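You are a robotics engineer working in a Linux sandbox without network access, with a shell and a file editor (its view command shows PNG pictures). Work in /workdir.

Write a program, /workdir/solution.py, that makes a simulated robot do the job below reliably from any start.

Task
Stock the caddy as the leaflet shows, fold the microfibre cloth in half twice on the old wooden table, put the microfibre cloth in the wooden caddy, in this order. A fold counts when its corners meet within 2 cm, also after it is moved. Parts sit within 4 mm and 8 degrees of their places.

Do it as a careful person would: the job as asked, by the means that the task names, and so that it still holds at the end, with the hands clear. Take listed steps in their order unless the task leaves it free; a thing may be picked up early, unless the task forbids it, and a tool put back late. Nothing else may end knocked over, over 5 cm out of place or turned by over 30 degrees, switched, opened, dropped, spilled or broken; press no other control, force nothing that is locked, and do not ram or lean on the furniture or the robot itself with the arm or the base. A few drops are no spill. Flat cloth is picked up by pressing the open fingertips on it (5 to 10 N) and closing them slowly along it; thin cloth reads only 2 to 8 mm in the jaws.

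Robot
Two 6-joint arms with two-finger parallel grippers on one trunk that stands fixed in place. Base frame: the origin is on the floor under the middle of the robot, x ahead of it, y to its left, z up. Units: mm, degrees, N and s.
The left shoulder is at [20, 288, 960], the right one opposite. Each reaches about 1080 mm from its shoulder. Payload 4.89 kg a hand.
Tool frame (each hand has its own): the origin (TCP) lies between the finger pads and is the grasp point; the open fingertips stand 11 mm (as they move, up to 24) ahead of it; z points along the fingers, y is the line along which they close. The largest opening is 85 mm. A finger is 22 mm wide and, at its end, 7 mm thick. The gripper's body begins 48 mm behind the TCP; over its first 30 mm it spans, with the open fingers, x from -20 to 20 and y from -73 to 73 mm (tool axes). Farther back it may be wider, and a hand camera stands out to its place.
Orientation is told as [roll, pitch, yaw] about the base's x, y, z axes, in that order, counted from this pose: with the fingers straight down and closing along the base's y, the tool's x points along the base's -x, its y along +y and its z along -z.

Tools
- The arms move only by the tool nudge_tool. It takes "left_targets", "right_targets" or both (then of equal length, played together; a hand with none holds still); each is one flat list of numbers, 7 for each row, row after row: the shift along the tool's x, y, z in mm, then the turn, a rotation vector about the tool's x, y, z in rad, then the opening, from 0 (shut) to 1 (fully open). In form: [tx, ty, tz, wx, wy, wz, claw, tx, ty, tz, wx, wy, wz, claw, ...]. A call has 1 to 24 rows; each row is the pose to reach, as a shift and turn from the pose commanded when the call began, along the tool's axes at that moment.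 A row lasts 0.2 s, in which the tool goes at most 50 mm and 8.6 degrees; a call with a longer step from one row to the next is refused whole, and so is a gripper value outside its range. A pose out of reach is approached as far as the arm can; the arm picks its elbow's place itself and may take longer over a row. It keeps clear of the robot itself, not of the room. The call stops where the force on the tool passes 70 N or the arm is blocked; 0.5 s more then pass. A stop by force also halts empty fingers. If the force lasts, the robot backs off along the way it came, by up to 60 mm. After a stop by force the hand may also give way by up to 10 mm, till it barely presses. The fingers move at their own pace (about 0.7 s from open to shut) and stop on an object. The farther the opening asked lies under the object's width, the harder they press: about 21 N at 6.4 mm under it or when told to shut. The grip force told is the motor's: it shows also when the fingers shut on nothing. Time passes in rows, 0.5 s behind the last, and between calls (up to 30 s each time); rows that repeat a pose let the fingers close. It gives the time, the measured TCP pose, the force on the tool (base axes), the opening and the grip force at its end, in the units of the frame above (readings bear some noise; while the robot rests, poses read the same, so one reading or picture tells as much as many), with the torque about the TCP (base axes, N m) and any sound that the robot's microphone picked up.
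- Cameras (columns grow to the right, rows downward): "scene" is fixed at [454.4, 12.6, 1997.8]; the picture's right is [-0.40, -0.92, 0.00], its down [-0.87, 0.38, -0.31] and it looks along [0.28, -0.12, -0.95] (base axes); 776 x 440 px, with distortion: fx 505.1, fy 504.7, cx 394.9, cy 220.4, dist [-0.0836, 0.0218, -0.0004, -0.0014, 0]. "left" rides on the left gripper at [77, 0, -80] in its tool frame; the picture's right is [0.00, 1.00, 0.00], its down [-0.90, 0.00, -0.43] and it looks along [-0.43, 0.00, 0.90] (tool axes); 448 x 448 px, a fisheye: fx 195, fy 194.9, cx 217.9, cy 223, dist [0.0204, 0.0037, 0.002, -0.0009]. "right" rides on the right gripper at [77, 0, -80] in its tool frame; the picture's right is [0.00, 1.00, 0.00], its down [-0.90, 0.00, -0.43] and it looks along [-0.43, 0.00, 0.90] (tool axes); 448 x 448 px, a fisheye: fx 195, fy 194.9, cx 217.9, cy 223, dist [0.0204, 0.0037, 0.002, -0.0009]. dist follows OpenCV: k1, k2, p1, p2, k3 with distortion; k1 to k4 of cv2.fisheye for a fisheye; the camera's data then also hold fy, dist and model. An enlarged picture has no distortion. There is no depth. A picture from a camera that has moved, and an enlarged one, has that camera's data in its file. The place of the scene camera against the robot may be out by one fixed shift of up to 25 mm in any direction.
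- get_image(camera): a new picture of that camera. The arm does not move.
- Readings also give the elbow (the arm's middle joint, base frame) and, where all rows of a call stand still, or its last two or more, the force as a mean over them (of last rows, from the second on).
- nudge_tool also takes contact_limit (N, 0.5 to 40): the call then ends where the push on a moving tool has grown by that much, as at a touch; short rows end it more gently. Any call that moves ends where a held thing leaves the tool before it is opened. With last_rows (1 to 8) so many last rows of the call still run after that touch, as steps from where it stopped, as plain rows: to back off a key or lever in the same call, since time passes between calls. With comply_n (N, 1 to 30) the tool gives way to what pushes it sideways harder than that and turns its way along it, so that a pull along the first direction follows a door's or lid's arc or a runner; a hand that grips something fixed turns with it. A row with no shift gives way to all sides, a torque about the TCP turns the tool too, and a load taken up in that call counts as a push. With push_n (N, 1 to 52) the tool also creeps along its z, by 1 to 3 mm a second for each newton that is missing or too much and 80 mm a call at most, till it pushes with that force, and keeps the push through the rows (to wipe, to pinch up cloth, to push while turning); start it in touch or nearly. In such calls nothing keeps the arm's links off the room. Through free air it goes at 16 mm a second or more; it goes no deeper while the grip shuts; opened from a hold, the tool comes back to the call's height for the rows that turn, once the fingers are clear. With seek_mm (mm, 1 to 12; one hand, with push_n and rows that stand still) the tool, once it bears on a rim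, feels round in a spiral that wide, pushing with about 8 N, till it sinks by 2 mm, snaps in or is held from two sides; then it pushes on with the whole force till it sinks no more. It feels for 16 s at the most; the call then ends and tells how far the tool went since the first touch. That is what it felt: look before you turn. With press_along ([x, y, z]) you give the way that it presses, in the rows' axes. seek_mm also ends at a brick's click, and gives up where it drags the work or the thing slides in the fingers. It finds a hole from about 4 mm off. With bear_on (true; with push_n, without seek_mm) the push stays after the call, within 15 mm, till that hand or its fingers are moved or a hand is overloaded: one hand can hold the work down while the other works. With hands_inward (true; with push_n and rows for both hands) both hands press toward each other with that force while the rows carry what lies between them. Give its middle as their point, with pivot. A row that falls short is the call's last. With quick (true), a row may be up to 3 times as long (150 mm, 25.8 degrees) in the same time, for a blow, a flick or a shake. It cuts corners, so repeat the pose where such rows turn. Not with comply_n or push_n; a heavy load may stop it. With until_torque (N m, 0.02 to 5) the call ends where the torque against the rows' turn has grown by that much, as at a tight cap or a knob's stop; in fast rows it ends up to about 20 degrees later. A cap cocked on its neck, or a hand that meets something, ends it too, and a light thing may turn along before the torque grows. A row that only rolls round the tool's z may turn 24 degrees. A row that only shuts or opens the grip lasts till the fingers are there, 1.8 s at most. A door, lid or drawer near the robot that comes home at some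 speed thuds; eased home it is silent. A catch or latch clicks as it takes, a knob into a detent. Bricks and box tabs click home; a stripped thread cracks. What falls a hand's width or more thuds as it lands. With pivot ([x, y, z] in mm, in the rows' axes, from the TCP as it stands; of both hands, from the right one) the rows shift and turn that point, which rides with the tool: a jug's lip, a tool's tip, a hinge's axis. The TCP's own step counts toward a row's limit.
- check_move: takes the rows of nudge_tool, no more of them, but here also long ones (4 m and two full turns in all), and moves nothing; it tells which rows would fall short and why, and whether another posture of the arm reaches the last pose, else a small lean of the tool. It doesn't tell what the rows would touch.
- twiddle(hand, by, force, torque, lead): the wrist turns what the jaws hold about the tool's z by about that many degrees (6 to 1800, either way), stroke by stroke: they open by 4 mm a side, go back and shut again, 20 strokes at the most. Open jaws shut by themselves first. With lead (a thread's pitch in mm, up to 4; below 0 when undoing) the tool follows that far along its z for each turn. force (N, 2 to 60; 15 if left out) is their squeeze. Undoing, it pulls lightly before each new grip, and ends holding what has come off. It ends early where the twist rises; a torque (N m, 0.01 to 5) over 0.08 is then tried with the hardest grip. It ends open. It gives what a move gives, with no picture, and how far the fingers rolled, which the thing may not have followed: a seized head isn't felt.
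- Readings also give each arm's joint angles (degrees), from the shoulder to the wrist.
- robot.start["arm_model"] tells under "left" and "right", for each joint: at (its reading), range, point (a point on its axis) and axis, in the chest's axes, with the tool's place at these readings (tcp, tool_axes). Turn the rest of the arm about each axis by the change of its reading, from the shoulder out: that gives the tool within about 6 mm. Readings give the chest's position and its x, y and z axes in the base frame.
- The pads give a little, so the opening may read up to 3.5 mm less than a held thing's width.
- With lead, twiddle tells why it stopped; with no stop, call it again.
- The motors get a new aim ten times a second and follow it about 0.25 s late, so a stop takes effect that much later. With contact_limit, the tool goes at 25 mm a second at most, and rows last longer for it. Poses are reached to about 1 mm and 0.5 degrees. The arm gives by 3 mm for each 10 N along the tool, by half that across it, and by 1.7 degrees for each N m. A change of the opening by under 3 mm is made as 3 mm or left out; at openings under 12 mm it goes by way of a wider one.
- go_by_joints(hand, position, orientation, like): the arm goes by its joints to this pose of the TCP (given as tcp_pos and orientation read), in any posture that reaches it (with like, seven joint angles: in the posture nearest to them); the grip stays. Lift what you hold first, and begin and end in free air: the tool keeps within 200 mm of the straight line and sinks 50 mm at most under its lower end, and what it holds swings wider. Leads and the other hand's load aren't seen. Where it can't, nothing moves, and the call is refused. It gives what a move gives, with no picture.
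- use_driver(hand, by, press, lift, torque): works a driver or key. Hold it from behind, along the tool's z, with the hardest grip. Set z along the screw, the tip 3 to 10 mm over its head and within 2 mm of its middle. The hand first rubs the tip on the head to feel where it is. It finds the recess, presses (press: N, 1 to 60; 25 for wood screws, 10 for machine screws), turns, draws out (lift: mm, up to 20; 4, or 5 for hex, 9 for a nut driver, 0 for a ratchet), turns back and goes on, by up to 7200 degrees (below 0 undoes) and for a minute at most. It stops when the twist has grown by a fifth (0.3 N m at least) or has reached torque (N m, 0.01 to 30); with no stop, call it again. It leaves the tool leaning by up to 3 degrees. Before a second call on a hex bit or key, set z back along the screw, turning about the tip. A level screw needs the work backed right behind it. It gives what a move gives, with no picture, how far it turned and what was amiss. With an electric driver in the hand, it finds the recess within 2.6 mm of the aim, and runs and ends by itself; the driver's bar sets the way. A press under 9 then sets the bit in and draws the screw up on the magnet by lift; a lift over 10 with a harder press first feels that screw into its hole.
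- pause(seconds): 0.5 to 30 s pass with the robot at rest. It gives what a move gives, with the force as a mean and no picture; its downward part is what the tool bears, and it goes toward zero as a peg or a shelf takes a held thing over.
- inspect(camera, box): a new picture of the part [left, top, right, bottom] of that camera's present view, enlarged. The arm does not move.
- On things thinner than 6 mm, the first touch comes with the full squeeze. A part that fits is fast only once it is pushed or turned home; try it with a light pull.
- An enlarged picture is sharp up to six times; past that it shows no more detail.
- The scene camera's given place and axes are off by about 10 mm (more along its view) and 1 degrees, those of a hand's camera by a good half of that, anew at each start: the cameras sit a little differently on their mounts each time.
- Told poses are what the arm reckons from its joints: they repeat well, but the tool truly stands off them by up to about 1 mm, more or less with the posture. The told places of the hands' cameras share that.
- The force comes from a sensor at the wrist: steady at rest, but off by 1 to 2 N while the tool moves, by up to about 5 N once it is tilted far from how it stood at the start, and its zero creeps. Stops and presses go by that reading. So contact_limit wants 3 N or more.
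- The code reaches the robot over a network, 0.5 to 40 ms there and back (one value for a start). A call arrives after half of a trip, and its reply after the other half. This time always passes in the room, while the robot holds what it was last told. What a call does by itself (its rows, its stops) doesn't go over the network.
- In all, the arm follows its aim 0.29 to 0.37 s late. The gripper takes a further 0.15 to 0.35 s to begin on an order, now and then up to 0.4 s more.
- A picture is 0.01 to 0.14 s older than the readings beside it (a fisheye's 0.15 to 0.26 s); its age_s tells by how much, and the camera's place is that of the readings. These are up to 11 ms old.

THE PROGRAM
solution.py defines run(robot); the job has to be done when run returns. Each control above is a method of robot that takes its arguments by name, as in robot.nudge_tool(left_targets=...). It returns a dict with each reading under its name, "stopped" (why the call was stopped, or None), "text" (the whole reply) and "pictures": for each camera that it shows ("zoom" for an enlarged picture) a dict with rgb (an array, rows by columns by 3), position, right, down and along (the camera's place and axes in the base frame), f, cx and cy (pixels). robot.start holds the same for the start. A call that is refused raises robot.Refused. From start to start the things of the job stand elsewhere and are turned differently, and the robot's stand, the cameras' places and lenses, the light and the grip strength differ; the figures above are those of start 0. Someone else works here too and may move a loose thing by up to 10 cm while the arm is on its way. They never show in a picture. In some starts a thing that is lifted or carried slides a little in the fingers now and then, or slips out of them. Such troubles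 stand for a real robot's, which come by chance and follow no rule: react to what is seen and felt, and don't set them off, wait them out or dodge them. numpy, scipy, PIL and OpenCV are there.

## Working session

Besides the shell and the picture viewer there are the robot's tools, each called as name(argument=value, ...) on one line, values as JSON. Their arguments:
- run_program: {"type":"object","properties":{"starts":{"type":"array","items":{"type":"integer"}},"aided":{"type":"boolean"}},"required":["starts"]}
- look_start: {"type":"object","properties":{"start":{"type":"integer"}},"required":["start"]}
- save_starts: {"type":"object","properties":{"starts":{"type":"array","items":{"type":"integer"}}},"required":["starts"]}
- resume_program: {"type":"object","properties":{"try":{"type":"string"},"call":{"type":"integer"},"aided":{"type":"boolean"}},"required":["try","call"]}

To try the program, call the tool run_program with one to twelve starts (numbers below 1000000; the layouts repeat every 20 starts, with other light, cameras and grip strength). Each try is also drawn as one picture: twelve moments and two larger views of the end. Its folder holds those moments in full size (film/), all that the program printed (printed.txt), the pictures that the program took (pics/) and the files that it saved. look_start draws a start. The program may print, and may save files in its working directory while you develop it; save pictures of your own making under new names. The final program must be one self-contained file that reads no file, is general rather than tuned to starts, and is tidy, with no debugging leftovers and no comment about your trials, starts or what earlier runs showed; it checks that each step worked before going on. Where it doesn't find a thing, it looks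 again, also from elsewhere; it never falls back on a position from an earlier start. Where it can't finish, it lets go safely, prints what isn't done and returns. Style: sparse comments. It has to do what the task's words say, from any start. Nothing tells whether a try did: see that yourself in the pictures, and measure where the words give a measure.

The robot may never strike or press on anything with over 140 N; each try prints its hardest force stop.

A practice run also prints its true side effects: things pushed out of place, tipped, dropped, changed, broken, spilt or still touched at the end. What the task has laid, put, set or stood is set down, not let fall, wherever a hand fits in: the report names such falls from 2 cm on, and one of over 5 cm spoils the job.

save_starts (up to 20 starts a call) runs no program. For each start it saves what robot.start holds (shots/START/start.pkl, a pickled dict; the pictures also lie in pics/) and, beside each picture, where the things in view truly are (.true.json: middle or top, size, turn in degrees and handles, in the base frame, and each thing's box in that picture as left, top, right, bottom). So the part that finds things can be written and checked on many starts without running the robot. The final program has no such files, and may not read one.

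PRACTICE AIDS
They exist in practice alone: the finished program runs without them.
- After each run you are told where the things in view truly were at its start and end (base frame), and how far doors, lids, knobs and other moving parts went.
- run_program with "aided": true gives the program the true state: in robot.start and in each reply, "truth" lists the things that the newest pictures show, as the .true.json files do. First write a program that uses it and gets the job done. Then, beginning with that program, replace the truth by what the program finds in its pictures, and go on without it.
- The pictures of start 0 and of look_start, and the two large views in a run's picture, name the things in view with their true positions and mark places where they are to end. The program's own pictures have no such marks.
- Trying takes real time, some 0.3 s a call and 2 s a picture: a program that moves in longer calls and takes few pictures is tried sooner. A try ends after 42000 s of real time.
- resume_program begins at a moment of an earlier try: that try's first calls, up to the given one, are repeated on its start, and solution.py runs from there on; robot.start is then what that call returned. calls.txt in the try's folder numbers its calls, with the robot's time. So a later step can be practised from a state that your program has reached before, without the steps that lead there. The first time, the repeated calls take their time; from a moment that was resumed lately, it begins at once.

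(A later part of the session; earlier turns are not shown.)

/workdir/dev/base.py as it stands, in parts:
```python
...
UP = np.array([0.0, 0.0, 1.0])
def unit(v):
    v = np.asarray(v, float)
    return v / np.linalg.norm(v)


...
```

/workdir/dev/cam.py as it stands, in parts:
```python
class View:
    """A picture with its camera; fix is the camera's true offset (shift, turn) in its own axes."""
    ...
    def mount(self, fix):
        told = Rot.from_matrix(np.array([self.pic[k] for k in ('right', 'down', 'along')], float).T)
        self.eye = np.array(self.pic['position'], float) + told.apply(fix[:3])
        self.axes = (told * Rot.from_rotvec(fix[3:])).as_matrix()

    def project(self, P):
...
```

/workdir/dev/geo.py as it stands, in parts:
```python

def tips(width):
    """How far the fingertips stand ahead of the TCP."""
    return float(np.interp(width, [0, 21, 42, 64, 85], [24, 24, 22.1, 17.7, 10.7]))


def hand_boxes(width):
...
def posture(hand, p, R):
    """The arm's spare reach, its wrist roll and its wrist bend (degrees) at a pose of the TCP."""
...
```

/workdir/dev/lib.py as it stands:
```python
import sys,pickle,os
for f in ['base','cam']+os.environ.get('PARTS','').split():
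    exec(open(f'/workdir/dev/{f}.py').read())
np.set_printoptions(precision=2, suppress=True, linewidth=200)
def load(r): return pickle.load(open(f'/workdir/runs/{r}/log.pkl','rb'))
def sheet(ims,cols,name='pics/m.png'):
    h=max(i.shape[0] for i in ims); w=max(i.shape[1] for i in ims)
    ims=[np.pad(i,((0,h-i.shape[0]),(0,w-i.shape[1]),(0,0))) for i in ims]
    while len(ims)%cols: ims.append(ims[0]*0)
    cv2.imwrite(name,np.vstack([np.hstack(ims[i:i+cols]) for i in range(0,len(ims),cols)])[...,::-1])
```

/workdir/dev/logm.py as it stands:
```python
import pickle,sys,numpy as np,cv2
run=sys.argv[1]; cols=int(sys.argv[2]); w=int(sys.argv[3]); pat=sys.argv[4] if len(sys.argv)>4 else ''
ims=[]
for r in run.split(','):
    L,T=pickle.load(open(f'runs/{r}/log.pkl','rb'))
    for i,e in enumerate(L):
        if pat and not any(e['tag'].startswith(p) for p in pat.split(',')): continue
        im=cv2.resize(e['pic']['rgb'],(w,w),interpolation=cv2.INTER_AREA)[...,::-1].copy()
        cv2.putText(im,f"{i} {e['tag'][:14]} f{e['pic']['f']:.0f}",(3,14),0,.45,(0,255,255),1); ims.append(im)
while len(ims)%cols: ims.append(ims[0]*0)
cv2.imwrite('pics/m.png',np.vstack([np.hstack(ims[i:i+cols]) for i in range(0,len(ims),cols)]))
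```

run_program(starts=[0,2], aided=true)

```text
start 0: the program ran to its end; ended at 142 s after 116 calls; force stops 0; side effects: none; picture: runs/015_start0/film.png
truly, at the start (base frame, mm): wooden caddy middle [730.0, -178.0, 765.0], turned -90.0 degrees; orange screw jar middle [574.0, -337.0, 780.0], turned 13.0 degrees; green grease tub middle [591.0, -418.0, 776.0], turned -176.0 degrees; blue cleaner can middle [662.0, -322.0, 806.0], turned -71.0 degrees; yellow oil bottle middle [955.0, -360.0, 801.0], turned -166.0 degrees; small black torch middle [817.0, -436.0, 809.0], turned 41.0 degrees; red round brush middle [727.0, -393.0, 803.0], turned -77.0 degrees; microfibre cloth middle [700.0, 125.0, 753.0], its own corners [[553.0, 310.0, 754.0], [519.0, -11.0, 753.0], [839.0, -53.0, 754.0], [874.0, 269.0, 753.0]], 100% lying open; old wooden table top [890.0, 150.0, 750.0], turned -90.0 degrees; wooden caddy top [676.0, -177.0, 756.0], turned -90.0 degrees
truly, at the end (base frame, mm): wooden caddy middle [730.0, -178.0, 765.0], turned -90.0 degrees; orange screw jar middle [850.0, -236.0, 786.0], turned 33.0 degrees; green grease tub middle [852.0, -120.0, 782.0], turned -176.0 degrees; blue cleaner can middle [806.0, -178.0, 812.0], turned -71.0 degrees; yellow oil bottle middle [799.0, -254.0, 807.0], turned -136.0 degrees; small black torch middle [868.0, -177.0, 815.0], turned 40.0 degrees; red round brush middle [799.0, -102.0, 809.0], turned -117.0 degrees; microfibre cloth middle [700.0, 125.0, 753.0], its own corners [[553.0, 310.0, 754.0], [519.0, -11.0, 753.0], [839.0, -53.0, 754.0], [874.0, 269.0, 753.0]], 100% lying open; old wooden table top [890.0, 150.0, 750.0], turned -90.0 degrees; wooden caddy top [676.0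, -177.0, 756.0], turned -90.0 degrees; leaflet middle [1104.0, -16.0, 883.0], turned -88.0 degrees
2.0, 30.3] F=[-0.6  0.2 -0.4] w=29.6 g=20.6 stop=stopped in row 1 (right hand): the force on the tool changed by as much as was asked; the commanded pose now lies on the row's line, as far along as the tool got
depth left 0.0
{'name': 'yellow oil bottle', 'centre': [799.0, -254.0, 807.0], 'size': [30.0, 30.0, 102.0], 'yaw': -136.0, 'tilt': 0, 'foot_top_z': [756.0, 858.0]}
small black torch pick 15.0 0 0
grip       t=102.3 right p=[ 816.9 -436.2  853.1] o=[-0.2, 0.0, 0.1] F=[0.  0.  0.7] w=30.4 g=21.0 stop=None
show       t=107.1 right p=[ 559.5  -60.5 1033.7] o=[0.2, 0.1, 0.1] F=[ 0.2 -0.6 -0.2] w=30.4 g=20.7 stop=None
place 15.0 0
{'name': 'small black torch', 'centre': [869.0, -177.0, 846.0], 'size': [31.0, 31.0, 118.0], 'yaw': 40.0, 'tilt': 1, 'foot_top_z': [787.0, 906.0]} [ 868. -177.  756.]
  STOP 113.6 stopped in row 1 (right hand): the force on the tool changed by as much as was asked; the commanded pose now lies on the row's line, as far along as the tool got
ins        t=113.6 right p=[ 867.6 -177.6  859. ] o=[-0.2, -0.2, 0.1] F=[ 0.  -0.7  1. ] w=30.4 g=20.9 stop=stopped in row 1 (right hand): the force on the tool changed by as much as was asked; the commanded pose now lies on the row's line, as far along as the tool got
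depth left -0.10000000000002274
{'name': 'small black torch', 'centre': [868.0, -177.0, 815.0], 'size': [31.0, 31.0, 118.0], 'yaw': 40.0, 'tilt': 0, 'foot_top_z': [756.0, 874.0]}
red round brush pick 15.0 0 0
grip       t=127.4 right p=[ 727.1 -392.5  814.8] o=[-0.1, 0.2, 0.1] F=[-0.5 -0.3  0.5] w=21.7 g=20.6 stop=None
show       t=131.8 right p=[560.8 -59.2 993.3] o=[0.0, -0.1, 0.1] F=[ 0.3 -1.  -0.7] w=21.7 g=20.9 stop=None
place 14.5496478648812 -40
{'name': 'red round brush', 'centre': [799.0, -101.0, 841.0], 'size': [23.0, 23.0, 107.0], 'yaw': -117.0, 'tilt': 0, 'foot_top_z': [787.0, 894.0]} [ 799. -102.  756.]
  STOP 138.7 stopped in row 1 (right hand): the force on the tool changed by as much as was asked; the commanded pose now lies on the row's line, as far along as the tool got
ins        t=138.7 right p=[ 799.5 -101.9  820.5] o=[-0.1, 0.2, -40.1] F=[-0.4 -0.1  1.1] w=21.7 g=20.7 stop=stopped in row 1 (right hand): the force on the tool changed by as much as was asked; the commanded pose now lies on the row's line, as far along as the tool got
depth left -0.2999999999999545
{'name': 'red round brush', 'centre': [799.0, -102.0, 809.0], 'size': [23.0, 23.0, 107.0], 'yaw': -117.0, 'tilt': 0, 'foot_top_z': [756.0, 863.0]}

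start 2: the program ran to its end; ended at 144 s after 117 calls; force stops 0; side effects: none; picture: runs/015_start2/film.png
truly, at the start (base frame, mm): wooden caddy middle [631.0, -246.0, 765.0], turned -91.0 degrees; orange screw jar middle [488.0, -464.0, 780.0], turned 3.0 degrees; green grease tub middle [612.0, -403.0, 776.0], turned -90.0 degrees; blue cleaner can middle [855.0, -442.0, 806.0], turned 109.0 degrees; yellow oil bottle middle [487.0, -388.0, 801.0], turned 18.0 degrees; small black torch middle [702.0, -410.0, 809.0], turned 39.0 degrees; red round brush middle [553.0, -385.0, 803.0], turned -89.0 degrees; microfibre cloth middle [661.0, 97.0, 753.0], its own corners [[479.0, 248.0, 754.0], [510.0, -73.0, 753.0], [832.0, -49.0, 754.0], [801.0, 273.0, 753.0]], 100% lying open; old wooden table top [840.0, 100.0, 750.0], turned -90.0 degrees; wooden caddy top [576.0, -245.0, 756.0], turned -91.0 degrees; leaflet middle [1005.0, -156.0, 883.0], turned -101.0 degrees
truly, at the end (base frame, mm): wooden caddy middle [631.0, -246.0, 765.0], turned -91.0 degrees; orange screw jar middle [750.0, -307.0, 786.0], turned -46.0 degrees; green grease tub middle [755.0, -190.0, 782.0], turned 140.0 degrees; blue cleaner can middle [590.0, -192.0, 775.0], turned 90.0 degrees; yellow oil bottle middle [699.0, -323.0, 807.0], turned 55.0 degrees; small black torch middle [770.0, -248.0, 815.0], turned 39.0 degrees; red round brush middle [701.0, -170.0, 809.0], turned -109.0 degrees; microfibre cloth middle [661.0, 97.0, 753.0], its own corners [[479.0, 248.0, 754.0], [510.0, -73.0, 753.0], [832.0, -49.0, 754.0], [801.0, 273.0, 753.0]], 100% lying open; old wooden table top [840.0, 100.0, 750.0], turned -90.0 degrees; wooden caddy top [576.0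, -245.0, 756.0], turned -91.0 degrees; leaflet middle [1005.0, -156.0, 883.0], turned -101.0 degrees
0, 40.1] F=[ 0.  -0.6  0.7] w=29.6 g=42.1 stop=stopped in row 1 (right hand): the force on the tool changed by as much as was asked; the commanded pose now lies on the row's line, as far along as the tool got
depth left -0.6000000000000227
{'name': 'yellow oil bottle', 'centre': [699.0, -323.0, 807.0], 'size': [30.0, 30.0, 102.0], 'yaw': 55.0, 'tilt': 0, 'foot_top_z': [756.0, 858.0]}
small black torch pick 15.0 0 0
grip       t=106.3 right p=[ 701.9 -410.2  852.8] o=[0.2, 0.5, -0.3] F=[0.  0.1 0.6] w=30.4 g=41.3 stop=None
show       t=110.7 right p=[ 559.9  -59.5 1032.5] o=[-0.2, 0.2, 0.1] F=[ 0.5 -1.  -0.4] w=30.4 g=42.2 stop=None
place 15.0 0
{'name': 'small black torch', 'centre': [770.0, -248.0, 846.0], 'size': [31.0, 31.0, 118.0], 'yaw': 39.0, 'tilt': 1, 'foot_top_z': [786.0, 905.0]} [ 769.  -247.4  756. ]
  STOP 118.5 stopped in row 1 (right hand): the force on the tool changed by as much as was asked; the commanded pose now lies on the row's line, as far along as the tool got
ins        t=118.5 right p=[ 768.8 -248.4  858.6] o=[0.3, 0.1, -0.3] F=[ 0.3 -0.2  0.5] w=30.4 g=41.5 stop=stopped in row 1 (right hand): the force on the tool changed by as much as was asked; the commanded pose now lies on the row's line, as far along as the tool got
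depth left -0.1999999999999318
{'name': 'small black torch', 'centre': [770.0, -248.0, 815.0], 'size': [31.0, 31.0, 118.0], 'yaw': 39.0, 'tilt': 0, 'foot_top_z': [756.0, 874.0]}
red round brush pick 15.0 0 0
grip       t=131.2 right p=[ 552.7 -385.1  814.7] o=[0.0, 0.3, 0.1] F=[ 0.1 -0.5  0.5] w=22.0 g=41.9 stop=None
show       t=135.5 right p=[560.6 -59.6 995.3] o=[-0.1, 0.0, 0.1] F=[ 0.2  0.2 -0.1] w=22.0 g=41.8 stop=None
place 14.8 -20
{'name': 'red round brush', 'centre': [701.0, -171.0, 841.0], 'size': [23.0, 23.0, 107.0], 'yaw': -110.0, 'tilt': 1, 'foot_top_z': [788.0, 895.0]} [ 701.3 -171.2  756. ]
  STOP 141.2 stopped in row 1 (right hand): the force on the tool changed by as much as was asked; the commanded pose now lies on the row's line, as far along as the tool got
ins        t=141.2 right p=[ 701.2 -170.8  820.1] o=[0.1, 0.2, -20.2] F=[0.3 0.2 0.9] w=22.0 g=41.2 stop=stopped in row 1 (right hand): the force on the tool changed by as much as was asked; the commanded pose now lies on the row's line, as far along as the tool got
depth left -0.6000000000000227
{'name': 'red round brush', 'centre': [701.0, -170.0, 809.0], 'size': [23.0, 23.0, 107.0], 'yaw': -109.0, 'tilt': 0, 'foot_top_z': [756.0, 863.0]}
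```

```bash
cd /workdir && grep -v STOP runs/015_start2/printed.txt | cut -c1-150 | head -36; grep "depth\|pick\|place\|MOVED" runs/015_start0/printed.txt | cut -c1-100 | tr '\n' ';'; python dev/logm.py 015_start0 6 300 "side ,grip,pre ,prezoom" && python - <<'EOF'
import cv2,numpy as np
im=cv2.imread('/workdir/pics/m.png'); t=[im[i*300:(i+1)*300,j*300:(j+1)*300] for i in range(4) for j in range(6)]
cv2.imwrite('/workdir/pics/m.png',np.vstack([np.hstack(t[k::4]) for k in range(4)]))
EOF
```

```text
orange screw jar pick 14.5 50 0
grip       t=13.0 right p=[ 487.8 -464.6  800.2] o=[0.0, -0.3, 50.3] F=[-0.1  0.1  0.6] w=55.2 g=42.6 stop=None
show       t=17.6 right p=[562.4 -60.1 979. ] o=[0.0, 0.2, -0.5] F=[-0.3 -0.2 -0.9] w=55.2 g=41.6 stop=None
place 15.0 0
{'name': 'orange screw jar', 'centre': [750.0, -306.0, 818.0], 'size': [56.0, 56.0, 61.0], 'yaw': -46.0, 'tilt': 0, 'foot_top_z': [787.0, 849.0]} [ 75
ins        t=23.7 right p=[ 749.5 -306.7  805.5] o=[0.0, -0.4, 0.6] F=[0.2 0.2 0.8] w=55.2 g=41.5 stop=stopped in row 1 (right hand): the force on the
depth left -0.7000000000000455
{'name': 'orange screw jar', 'centre': [750.0, -307.0, 786.0], 'size': [56.0, 56.0, 61.0], 'yaw': -46.0, 'tilt': 0, 'foot_top_z': [756.0, 817.0]}
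green grease tub pick 12.610558287268722 130 0
grip       t=37.1 right p=[ 611.5 -403.4  799.7] o=[0.2, 0.2, 129.9] F=[0.  0.  1.5] w=46.8 g=41.6 stop=None
show       t=43.7 right p=[560.6 -59.6 979.6] o=[0.0, -0.4, 0.1] F=[ 0.  -0.3 -1.2] w=46.8 g=41.3 stop=None
place 15.0 0
{'name': 'green grease tub', 'centre': [754.0, -190.0, 813.0], 'size': [48.0, 48.0, 52.0], 'yaw': 140.0, 'tilt': 0, 'foot_top_z': [787.0, 839.0]} [ 75
ins        t=49.6 right p=[ 753.9 -189.4  805. ] o=[0.0, 0.2, -0.4] F=[0.  0.3 1.1] w=46.8 g=41.6 stop=stopped in row 1 (right hand): the force on the
depth left -0.7000000000000455
{'name': 'green grease tub', 'centre': [755.0, -190.0, 782.0], 'size': [48.0, 48.0, 52.0], 'yaw': 140.0, 'tilt': 0, 'foot_top_z': [756.0, 808.0]}
blue cleaner can pick 15.0 0 0
grip       t=61.6 right p=[ 854.9 -441.7  840.1] o=[0.1, 0.1, 0.1] F=[0.2 0.  0.7] w=38.0 g=41.8 stop=None
show       t=66.5 right p=[ 560.1  -59.6 1020.4] o=[-0.1, 0.1, 0.1] F=[-0.3 -0.2 -1.4] w=38.0 g=41.9 stop=None
place 15.0 0
   heard thud
{'name': 'blue cleaner can', 'centre': [590.0, -192.0, 775.0], 'size': [38.0, 38.0, 112.0], 'yaw': 90.0, 'tilt': 90, 'foot_top_z': [753.0, 797.0]} [ 7
ins        t=72.1 right p=[ 706.7 -246.9  843.2] o=[-0.1, 0.1, 0.1] F=[0.1 0.1 0.3] w=0.0 g=33.5 stop=None
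depth left -2.8999999999999773
{'name': 'blue cleaner can', 'centre': [590.0, -192.0, 775.0], 'size': [38.0, 38.0, 112.0], 'yaw': 90.0, 'tilt': 90, 'foot_top_z': [753.0, 797.0]}
yellow oil bottle pick 15.0 0 0
grip       t=84.5 right p=[ 487.1 -388.3  814.5] o=[0.0, 0.1, 0.1] F=[-0.3 -0.3  0.1] w=29.6 g=41.8 stop=None
show       t=88.7 right p=[560.9 -59.8 995.4] o=[0.1, -0.2, 0.1] F=[-0.3 -0.1 -0.5] w=29.6 g=41.9 stop=None
place 9.30740414978038 40
{'name': 'yellow oil bottle', 'centre': [699.0, -323.0, 838.0], 'size': [30.0, 30.0, 102.0], 'yaw': 55.0, 'tilt': 0, 'foot_top_z': [787.0, 889.0]} [ 6
ins        t=95.0 right p=[ 699.1 -323.2  819.9] o=[-0.1, 0.0, 40.1] F=[ 0.  -0.6  0.7] w=29.6 g=42.1 stop=stopped in row 1 (right hand): the force on
depth left -0.6000000000000227
{'name': 'yellow oil bottle', 'centre': [699.0, -323.0, 807.0], 'size': [30.0, 30.0, 102.0], 'yaw': 55.0, 'tilt': 0, 'foot_top_z': [756.0, 858.0]}
small black torch pick 15.0 0 0
grip       t=106.3 right p=[ 701.9 -410.2  852.8] o=[0.2, 0.5, -0.3] F=[0.  0.1 0.6] w=30.4 g=41.3 stop=None
show       t=110.7 right p=[ 559.9  -59.5 1032.5] o=[-0.2, 0.2, 0.1] F=[ 0.5 -1.  -0.4] w=30.4 g=42.2 stop=None
orange screw jar pick 14.8 -20 0;place 15.0 0;depth left -0.6000000000000227;green grease tub pick 15.0 0 0;place 15.0 0;depth left -0.6000000000000227;blue cleaner can pick 15.0 0 0;place 15.0 0;depth left -0.6000000000000227;yellow oil bottle pick 10.2 0 -12;place 10.639728807072773 30;depth left 0.0;small black torch pick 15.0 0 0;place 15.0 0;depth left -0.10000000000002274;red round brush pick 15.0 0 0;place 14.5496478648812 -40;depth left -0.2999999999999545;
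```

View /workdir/pics/m.png

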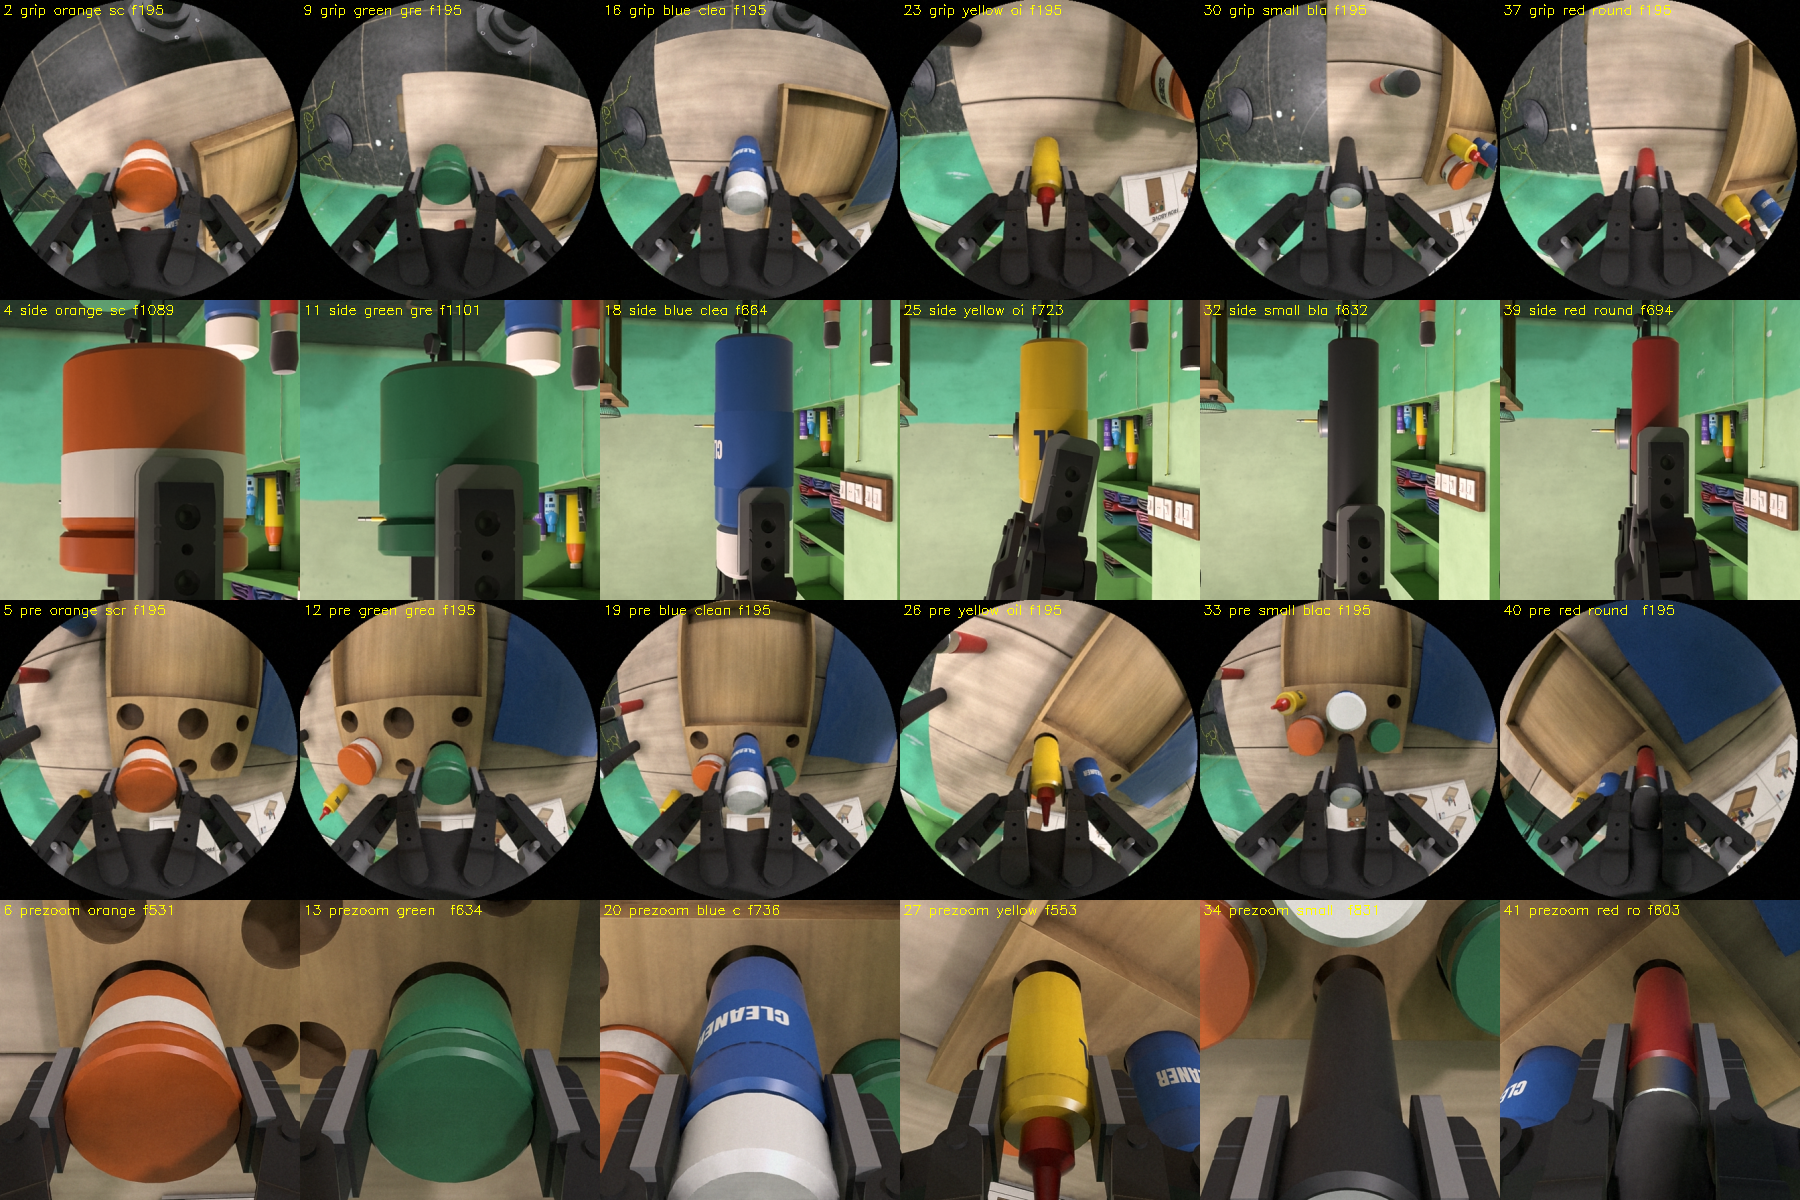

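```bash
cd /workdir && grep -A8 "blue cleaner can pick" runs/015_start2/printed.txt | cut -c1-260; sed -n 46,60p runs/015_start2/calls.txt; cat > /tmp/a.py <<'EOF'
exec(open('dev/lib.py').read())
L,T=load('015_start0')
ims=[]
for e in L:
    if e['tag'].startswith('side '):
        v=View(e['pic']); t=[t for t in e['truth'] if t['name']==e['tag'][5:]][0]; print(t)
        c=np.array([*t['centre'][:2],t['foot_top_z'][0]]); d=unit((c-v.eye)*[1,1,0]); s=np.cross(d,UP)
        X,Zz=np.meshgrid(np.arange(-37.5,37.5,.25),np.arange(125,-10,-.25))
        uv=v.project(c+X[...,None]*s+Zz[...,None]*UP).astype('f')
        im=cv2.remap(v.rgb,uv[...,0],uv[...,1],cv2.INTER_LINEAR); im=(255*(im/255)**.6).astype('uint8')
        for z in range(0,125,10): cv2.line(im,(0,int((125-z)*4)),(30,int((125-z)*4)),(255,255,255),1); cv2.putText(im,str(z),(0,int((125-z)*4)),0,.4,(0,0,255))
        ims.append(cv2.resize(im,None,fx=1,fy=1))
sheet(ims,6)
EOF
python /tmp/a.py
```

```text
blue cleaner can pick 15.0 0 0
grip       t=61.6 right p=[ 854.9 -441.7  840.1] o=[0.1, 0.1, 0.1] F=[0.2 0.  0.7] w=38.0 g=41.8 stop=None
show       t=66.5 right p=[ 560.1  -59.6 1020.4] o=[-0.1, 0.1, 0.1] F=[-0.3 -0.2 -1.4] w=38.0 g=41.9 stop=None
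place 15.0 0
  STOP 68.3 stopped in row 6 (right hand): the held thing left the tool; the commanded pose is now the measured one
   heard thud
{'name': 'blue cleaner can', 'centre': [590.0, -192.0, 775.0], 'size': [38.0, 38.0, 112.0], 'yaw': 90.0, 'tilt': 90, 'foot_top_z': [753.0, 797.0]} [ 707.  -247.3  756. ]
ins        t=72.1 right p=[ 706.7 -246.9  843.2] o=[-0.1, 0.1, 0.1] F=[0.1 0.1 0.3] w=0.0 g=33.5 stop=None
depth left -2.8999999999999773
46 59.6 s nudge_tool
47 61.6 s nudge_tool
48 61.7 s get_image
49 63.3 s nudge_tool
50 66.5 s nudge_tool
51 66.5 s get_image
52 66.5 s inspect
53 68.3 s nudge_tool
54 70.1 s nudge_tool
55 70.1 s get_image
56 70.1 s inspect
57 72.1 s nudge_tool
58 74.3 s nudge_tool
59 75.5 s nudge_tool
60 75.5 s get_image
{'name': 'orange screw jar', 'centre': [559.0, -60.0, 960.0], 'size': [56.0, 56.0, 61.0], 'yaw': 33.0, 'tilt': 0, 'foot_top_z': [929.0, 990.0]}
{'name': 'green grease tub', 'centre': [560.0, -59.0, 955.0], 'size': [48.0, 48.0, 52.0], 'yaw': -176.0, 'tilt': 0, 'foot_top_z': [929.0, 981.0]}
{'name': 'blue cleaner can', 'centre': [560.0, -60.0, 985.0], 'size': [38.0, 38.0, 112.0], 'yaw': -71.0, 'tilt': 0, 'foot_top_z': [929.0, 1042.0]}
{'name': 'yellow oil bottle', 'centre': [559.0, -59.0, 981.0], 'size': [30.0, 30.0, 102.0], 'yaw': -166.0, 'tilt': 1, 'foot_top_z': [930.0, 1032.0]}
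{'name': 'small black torch', 'centre': [560.0, -60.0, 990.0], 'size': [31.0, 31.0, 118.0], 'yaw': 40.0, 'tilt': 1, 'foot_top_z': [930.0, 1049.0]}
{'name': 'red round brush', 'centre': [560.0, -59.0, 982.0], 'size': [23.0, 23.0, 107.0], 'yaw': -77.0, 'tilt': 0, 'foot_top_z': [929.0, 1036.0]}
```

View /workdir/pics/m.png

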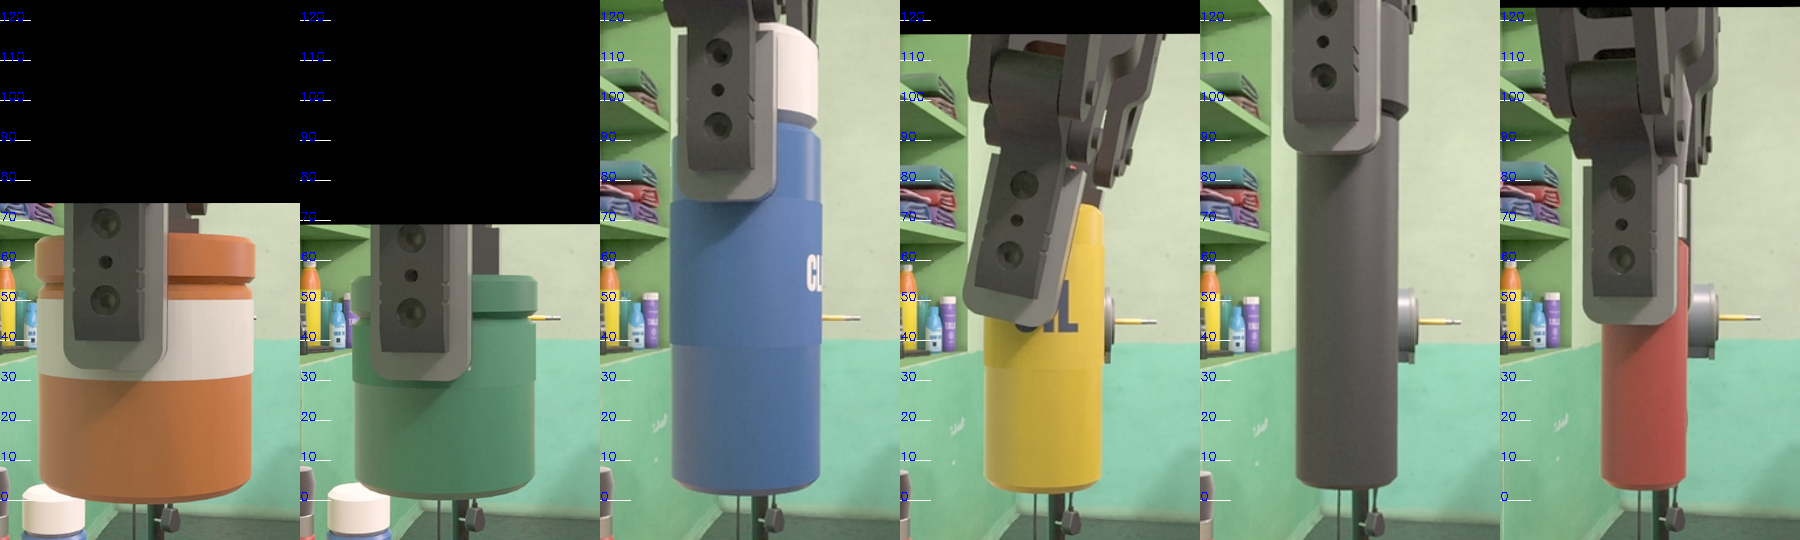

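```bash
cd /workdir
cat > dev/head.py <<'EOF'
"""Stock the caddy as its leaflet shows, fold the cloth in half twice and lay it in the caddy."""
from collections import namedtuple

import cv2
import numpy as np
from scipy.ndimage import gaussian_filter1d, maximum_filter
from scipy.optimize import least_squares
from scipy.spatial.transform import Rotation as Rot

HANDS = ('left', 'right')
UP = np.array([0.0, 0.0, 1.0])
TABLE = 750.0
RIM, FLOOR = TABLE + 30, TABLE + 6

# In the leaflet's order. hole: x, y, radius in the caddy's frame (x toward the holes).
# parts: stacked cylinders (from, to, radius, colour). hold: height of the fingertips in a grasp.
Kind = namedtuple('Kind', 'name hole hold parts')
KINDS = [
    Kind('screw jar', (120, -58, 28), 32, [(1.5, 28, 27, 'orange'), (28, 47, 27.2, 'white'), (47, 52, 27, 'orange'),
                                           (52, 59.5, 28, 'orange'), (59.5, 61, 26.5, 'orange')]),
    Kind('grease tub', (122, 58, 24), 29, [(1.5, 44, 23, 'green'), (44, 50.5, 24, 'green'), (50.5, 52, 22.5, 'green')]),
    Kind('cleaner can', (76, 0, 20), 66, [(1.5, 90, 19, 'blue'), (90, 109, 18, 'white'), (109, 112, 15, 'white')]),
    Kind('oil bottle', (69, -76, 16), 42, [(1.5, 70, 15, 'yellow'), (70, 74, 11, 'yellow'), (74, 84, 7, 'red'),
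                                           (84, 102, 2.5, 'red')]),
    Kind('torch', (138, 1, 14), 84, [(1.5, 94, 13, 'black'), (94, 117, 15.5, 'black'), (117, 118, 13, 'white')]),
    Kind('brush', (69, 76, 12), 41, [(1.5, 61, 11, 'red'), (61, 75, 10.5, 'any'), (75, 95, 11.5, 'grey'),
                                     (95, 107, 9, 'grey')]),
]


class Failed(Exception):
    pass


def unit(v):
    v = np.asarray(v, float)
    return v / np.maximum(np.linalg.norm(v, axis=-1, keepdims=True), 1e-9)


def at(p, z):
    return np.array([p[0], p[1], z], float)


def turn(deg, axis=UP):
    return Rot.from_rotvec(unit(axis) * np.radians(deg)).as_matrix()


def tool(yaw=0.0, pitch=0.0, roll=0.0):
    return Rot.from_euler('xyz', [roll, pitch, yaw], degrees=True).as_matrix() @ np.diag([-1.0, 1.0, -1.0])


def rotvec(R):
    return Rot.from_matrix(R).as_rotvec()


def heading(v):
    return float(np.degrees(np.arctan2(v[1], v[0])))


def ramp(x, a, b):
    return np.clip((x - a) / (b - a), 0, 1)


def grid(*axes):
    return np.stack(np.meshgrid(*axes, indexing='ij'), -1).astype(float)


def ring(n):
    a = np.linspace(0, 2 * np.pi, n, endpoint=False)
    return np.c_[np.cos(a), np.sin(a), np.zeros(n)]
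EOF
cat > dev/see.py <<'EOF'


class View:
    """A picture with its camera. fix: how that camera truly sits (shift, turn), in its own axes."""

    def __init__(self, pic, fix, hand=None):
        self.pic, self.hand = pic, hand
        self.rgb = np.asarray(pic['rgb'])
        self.f = np.array([pic['f'], pic.get('fy', pic['f'])], float)
        self.c = np.array([pic['cx'], pic['cy']], float)
        self.fisheye = pic.get('model') == 'fisheye'
        self.told = Rot.from_matrix(np.array([pic[k] for k in ('right', 'down', 'along')], float).T)
        self.tone = np.sqrt(self.rgb.astype('f4'))
        self.tints = None
        self.mount(fix)

    def mount(self, fix):
        self.eye = np.asarray(self.pic['position'], float) + self.told.apply(fix[:3])
        self.axes = (self.told * Rot.from_rotvec(fix[3:])).as_matrix()

    def project(self, P):
        d = (P - self.eye) @ self.axes
        if self.fisheye:
            r = np.maximum(np.hypot(d[..., 0], d[..., 1]), 1e-9)
            a = np.minimum(np.arctan2(r, d[..., 2]), 1.5)
            s = a * np.polyval([*self.pic['dist'][::-1], 1], a * a) / r
        else:
            s = 1 / np.maximum(d[..., 2], 1e-3)
        return d[..., :2] * s[..., None] * self.f + self.c

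    def inside(self, uv):
        ok = ((uv > 4) & (uv < np.array(self.rgb.shape[1::-1]) - 5)).all(-1)
        return ok & (np.linalg.norm(uv - self.c, axis=-1) < 212) if self.fisheye else ok

    def sees(self, P, things=()):
        """Which points are in the picture, hidden neither by the hand nor by the things."""
        ok = self.inside(self.project(P))
        p, R, width = self.hand
        o, d = (self.eye - p) @ R, (P - self.eye) @ R
        d = np.where(np.abs(d) < 1e-6, 1e-6, d)
        for lo, hi in hand_boxes(width)[:-1]:
            a, b = (lo - o) / d, (hi - o) / d
            enter, leave = np.minimum(a, b).max(-1), np.maximum(a, b).min(-1)
            ok &= (enter > leave) | (enter > 1) | (leave < 0)
        for thing in things:
            ok &= ~thing.blocks(self.eye, P, 1.5)
        return ok

    def flat(self, image, P):
        uv = self.project(P).astype('f4')
        return cv2.remap(image, uv[..., 0], uv[..., 1], cv2.INTER_LINEAR, borderMode=cv2.BORDER_REPLICATE)

    def edges(self, P, T, reach, image=None):
        """The strongest edge within reach (px) of each point, across its tangent: place, normal, strength."""
        uv = self.project(P)
        t = unit(self.project(P + 0.2 * T) - uv)
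        n = t[:, ::-1] * [1, -1]
        s = np.arange(-reach - 2.5, reach + 2.6, 0.5)
        cut = 0
        for k in (-1, 0, 1):
            q = ((uv + k * t)[:, None] + n[:, None] * s[:, None]).astype('f4')
            cut = cut + cv2.remap(self.tone if image is None else image, q[..., 0], q[..., 1], cv2.INTER_CUBIC,
                                  borderMode=cv2.BORDER_REPLICATE) / 3
        g = np.linalg.norm(np.atleast_3d(gaussian_filter1d(cut, 1.5, axis=1, order=1)), axis=2)
        peaks = g * (g >= maximum_filter(g, (1, 3))) * np.exp(-0.5 * (s / reach) ** 2)
        i = np.argmax(peaks[:, 4:-4], 1) + 4
        a, b, c = (g[np.arange(len(i)), i + k] for k in (-1, 0, 1))
        off = s[i] + 0.5 * np.clip(0.5 * (a - c) / np.minimum(a - 2 * b + c, -1e-6), -1, 1)
        return uv + n * off[:, None], n, b * (b >= np.maximum(a, c))

    def misfit(self, P, found, normals):
        return ((self.project(P) - found) * normals).sum(1)

    def support(self, P, T, mm=0.7):
        """How well an edge bears out each point, from 0 to 1."""
        slack = max(0.8, mm * self.f[0] / np.median(np.linalg.norm(P - self.eye, axis=1)))
        found, n, strength = self.edges(P, T, 3 * slack)
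        return ramp(strength, 0.04, 0.14) * ramp(np.abs(self.misfit(P, found, n)), 1.6 * slack, 0.6 * slack)


def solve(residuals, x, scale=0.7):
    """Least squares that shrugs off outliers."""
    for loss in ('soft_l1', 'cauchy'):
        x = x + least_squares(lambda d: residuals(x + d), np.zeros(len(x)), loss=loss, f_scale=scale,
                              x_scale='jac', max_nfev=25).x
    return x


def track(view, pose, outline, place, reaches, prior=None):
    """Fits pose to the picture's edges. outline(pose) gives model points and tangents, place their frame."""
    for reach in reaches:
        P, T = outline(pose)
        if len(P) < 12:
            break
        o, R = place(pose)
        scale = view.f[0] / np.median(np.linalg.norm(o + P @ R.T - view.eye, axis=1))
        found, n, strength = view.edges(o + P @ R.T, T @ R.T, max(1.5, reach * scale))
        weight = ramp(strength, 0.03, 0.15)

        def residuals(q):
            o, R = place(q)
            return np.r_[weight * view.misfit(o + P @ R.T, found, n), prior(q) if prior else []]

        pose = solve(residuals, pose, max(0.6, 0.25 * scale))
    return pose


def caddy_frame(pose):
    return np.array([pose[0], pose[1], pose[3]]), turn(pose[2])


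def caddy_edges(filled):
    """Points and tangents of the edges of the caddy's top."""
    P, T = [], []
    for kind in KINDS:
        if kind.name not in filled:
            x, y, r = kind.hole
            P.append([x, y, 0] + r * ring(40))
            T.append(np.cross(UP, ring(40)))
    for x0, x1, y in ((-160, 160, 103), (-154, 45, 97)):
        corners = np.array([[x0, -y, 0], [x1, -y, 0], [x1, y, 0], [x0, y, 0]], float)
        for a, b in zip(corners, np.roll(corners, -1, 0)):
            P.append(np.linspace(a, b, int(np.linalg.norm(b - a) / 5))[1:-1])
            T.append(np.tile(unit(b - a), (len(P[-1]), 1)))
    return np.vstack(P), np.vstack(T)


def caddy_guesses(view, near, span, filled, things, height):
    """The likeliest poses (x, y, yaw, height) of the caddy within span of a point."""
    cell, pad = 2.0, 100
    steps = np.arange(-int(span / cell) - pad, int(span / cell) + pad + 1) * cell
    G = grid(near[0] + steps, near[1] + steps, [height])[:, :, 0]
    seen = view.sees(G, things).astype('f4')
    flat = cv2.GaussianBlur(view.flat(view.tone, G), (0, 0), 0.7)
    gx, gy = np.gradient(flat, axis=(0, 1))
    energy = (gx * gx + gy * gy).sum(2) + 0.05
    fields = [cv2.GaussianBlur(f / energy * seen, (0, 0), 0.7) for f in ((gx * gx - gy * gy).sum(2), 2 * (gx * gy).sum(2))]
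    P, T = caddy_edges(filled)
    guesses = []
    for yaw in np.arange(-42, 42.1, 1.5):
        i, j = np.round((P @ turn(yaw).T)[:, :2] / cell + pad).astype(int).T
        t = T @ turn(yaw).T
        masks = np.zeros((3, 2 * pad + 1, 2 * pad + 1), 'f4')
        masks[:, i, j] = t[:, 1] ** 2 - t[:, 0] ** 2, -2 * t[:, 0] * t[:, 1], np.ones(len(t))
        a, b, count = (cv2.matchTemplate(f, m, cv2.TM_CCORR) for f, m in zip(fields + [seen], masks))
        score = (a + b) / np.maximum(count, 0.45 * len(P))
        for _ in range(2):
            i, j = np.unravel_index(score.argmax(), score.shape)
            guesses.append((score[i, j], np.r_[G[i + pad, j + pad, :2], yaw, height]))
            score[max(i - 2, 0):i + 3, max(j - 2, 0):j + 3] = 0
    return [pose for _, pose in sorted(guesses, key=lambda g: -g[0])[:4]]


def fit_caddy(view, pose, filled, things, loose=False):
    """Refines a pose of the caddy (its height too, if loose) and rates it from 0 to 1."""
    P, T = caddy_edges(filled)

    def outline(q):
        o, R = caddy_frame(q)
        ok = view.sees(o + P @ R.T, things)
        return P[ok], T[ok]

    height = pose[3]
    pose = track(view, pose, outline, lambda q: caddy_frame(q if loose else [*q[:3], height]),
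                 (5, 4, 3, 2, 1.5) if loose else (2.5, 2, 1.2), lambda q: [0.01 * (q[3] - height)])
    (p, t), (o, R) = outline(pose), caddy_frame(pose)
    if len(p) < 40:
        return pose, 0.0
    return pose, view.support(o + p @ R.T, t @ R.T, 1.2 if loose else 0.7).sum() / max(len(p), 0.3 * len(P))


def find_caddy(view, near, span, filled=(), things=(), height=RIM, loose=False):
    guesses = caddy_guesses(view, near, span, filled, things, height)
    return max((fit_caddy(view, g, filled, things, loose) for g in guesses), key=lambda fit: fit[1])


def calibrate(views, poses):
    """The camera's true mounting and the caddy's pose from several views of it, with the share of edges that agree."""
    P, T = caddy_edges(())
    poses = list(poses)
    x = np.r_[np.zeros(6), np.mean(poses, 0)]
    for reach in (4, 2.5):
        marks = []
        for view, pose in zip(views, poses):
            o, R = caddy_frame(pose)
            ok = view.sees(o + P @ R.T)
            found, n, strength = view.edges(o + P[ok] @ R.T, T[ok] @ R.T, reach)
            marks.append((P[ok][strength > 0.08], found[strength > 0.08], n[strength > 0.08]))

        def residuals(x):
            o, R = caddy_frame(x[6:])
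            for view in views:
                view.mount(x[:6] * MOUNT)
            return np.concatenate([v.misfit(o + p @ R.T, found, n) for v, (p, found, n) in zip(views, marks)])

        x = solve(residuals, x)
        agree = np.split(np.abs(residuals(x)) < 1.5, np.cumsum([len(m[0]) for m in marks])[:-1])
        poses = [x[6:]] * len(views)
    return x[:6] * MOUNT, x[6:], min(a.mean() for a in agree)


MOUNT = np.array([1, 1, 1, 0.003, 0.003, 0.003])
EOF
sed -i 's/^def tips/\ndef tips/' dev/geo.py
cat > dev/lib.py <<'EOF'
import sys,pickle,os,time
for f in os.environ.get('PARTS','head geo see').split():
    exec(open(f'/workdir/dev/{f}.py').read())
np.set_printoptions(precision=2, suppress=True, linewidth=200)
def load(r): return pickle.load(open(f'/workdir/runs/{r}/log.pkl','rb'))
def V(e,fix=np.zeros(6)): return View(e['pic'],fix,(e['p'],e['R'],e['w']))
def sheet(ims,cols,name='pics/m.png'):
    h=max(i.shape[0] for i in ims); w=max(i.shape[1] for i in ims)
    ims=[np.pad(i,((0,h-i.shape[0]),(0,w-i.shape[1]),(0,0))) for i in ims]
    while len(ims)%cols: ims.append(ims[0]*0)
    cv2.imwrite(name,np.vstack([np.hstack(ims[i:i+cols]) for i in range(0,len(ims),cols)])[...,::-1])
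def dots(im,uv,col=(0,255,255),k=1):
    for u in uv*k+(k-1)/2:
        if 0<=u[0]<im.shape[1]-.5 and 0<=u[1]<im.shape[0]-.5: im[int(round(u[1])),int(round(u[0]))]=col
    return im
EOF
cat > /tmp/a.py <<'EOF'
exec(open('dev/lib.py').read())
FIX={}
for s in range(4):
    L,T=load(f'014_start{s}'); c=T['wooden caddy',False]; t0=time.time()
    pose,q=find_caddy(V(L[0]),(700,-200),300,loose=True); print(s,c['centre'],c['yaw']+90,pose,round(q,2),round(time.time()-t0,1))
    views=[V(e) for e in L if e['tag']=='calib_zoom' and e['pic']['f']>200]; poses=[]
    for v in views:
        p,q=find_caddy(v,pose,30,height=pose[3],loose=True); poses.append(p); print('  ',p,round(q,2))
    fix,pose,ag=calibrate(views,poses); print(fix[:3],np.degrees(fix[3:]),pose,ag,round(time.time()-t0,1)); FIX[s]=fix
    for e in L:
        if e['tag'] in('survey','calib','cloth'): print('     ',*fit_caddy(V(e,fix),pose,(),()))
pickle.dump(FIX,open('/tmp/fix.pkl','wb'))
EOF
python /tmp/a.py
```

```text
0 [730.0, -178.0, 765.0] 0.0 [ 736.84 -176.96   -0.4   768.44] 0.87 0.7
   [ 736.9  -176.91   -0.38  769.58] 1.0
   [ 729.65 -170.72   -0.42  769.26] 1.0
   [ 731.12 -183.36   -0.36  769.49] 1.0
   [ 741.18 -176.74   -0.37  772.47] 1.0
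[  1.34  -0.68 -11.93] [ 0.12 -0.65  0.74] [ 730.53 -176.04   -1.33  779.73] 0.9975728155339806 2.7
      [ 731.25 -178.56   -1.34  779.73] 0.9179176422389982
      [ 730.12 -176.65   -1.34  779.73] 0.979649056799844
      [ 731.04 -176.85   -1.36  779.73] 0.9219544608624558
      [ 731.36 -177.01   -1.46  779.73] 0.880372337976706
      [ 729.76 -175.38   -1.31  779.73] 0.8937908670063406
      [ 729.46 -176.76   -1.45  779.73] 0.9749778680413871
      [ 727.6  -179.65   -1.51  779.73] 0.9177479116088496
1 [698.0, -45.0, 765.0] 0.0 [701.65 -43.65  -0.03 779.75] 0.91 0.7
   [701.78 -43.4   -0.12 777.26] 1.0
   [694.95 -42.21  -0.09 777.1 ] 1.0
   [700.05 -50.18   0.02 777.72] 0.99
   [702.75 -42.65  -0.02 779.41] 1.0
[-0.73 -2.32 -5.22] [-0.08 -0.23 -0.49] [697.73 -46.57   0.31 781.12] 1.0 2.6
      [696.77 -46.79   0.36 781.12] 0.896311423813813
      [697.31 -47.19   0.25 781.12] 0.9959469657439246
      [698.27 -47.24   0.26 781.12] 0.9075961468209423
      [698.65 -45.51   0.32 781.12] 0.9036084964783304
      [697.18 -46.1    0.36 781.12] 0.9558389645276768
      [696.74 -47.31   0.2  781.12] 0.9621848531458191
      [697.77 -46.76   0.21 781.12] 0.9488687197395778
2 [631.0, -246.0, 765.0] -1.0 [ 627.   -252.22   -1.02  771.86] 0.85 0.6
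   [ 629.16 -251.82   -0.86  771.31] 1.0
   [ 636.93 -248.53   -0.87  770.67] 1.0
   [ 625.37 -243.74   -0.95  770.6 ] 0.99
   [ 631.57 -251.82   -0.97  770.73] 1.0
[ 5.39  2.71 -7.58] [-0.6   0.02  0.18] [ 631.05 -245.69   -1.07  779.33] 0.995049504950495 2.6
      [ 630.65 -245.97   -1.2   779.33] 0.868921841447354
      [ 630.54 -246.23   -1.11  779.33] 0.9453515020577093
      [ 631.72 -246.35   -1.14  779.33] 0.8988117328379227
      [ 631.78 -245.85   -1.18  779.33] 0.8792082657484596
      [ 630.4  -245.26   -1.02  779.33] 0.8497333055608498
      [ 629.98 -246.34   -1.26  779.33] 0.9591570477925956
      [ 629.55 -246.34   -1.2   779.33] 0.8271520165993906
3 [668.0, -184.0, 765.0] -2.0 [ 669.12 -187.81   -2.77  777.63] 0.85 0.6
   [ 668.73 -186.71   -2.68  779.17] 0.97
   [ 670.27 -184.26   -2.73  779.35] 0.99
   [ 666.47 -185.65   -2.66  779.1 ] 0.97
   [ 669.8  -187.18   -2.75  779.98] 1.0
[ 0.26  1.28 -1.56] [ 0.22  0.38 -0.11] [ 668.25 -185.31   -2.45  781.02] 0.9854721549636803 2.6
      [ 667.68 -185.7    -2.54  781.02] 0.8702525480134415
      [ 667.82 -185.77   -2.49  781.02] 0.9698315300492388
      [ 668.87 -185.95   -2.5   781.02] 0.9182607370403797
      [ 668.74 -185.02   -2.45  781.02] 0.9207624792094125
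      [ 667.78 -184.93   -2.43  781.02] 0.924056178508061
      [ 667.37 -186.02   -2.59  781.02] 0.9944287642771584
      [ 668.   -185.53   -2.55  781.02] 0.9029850296190576
```

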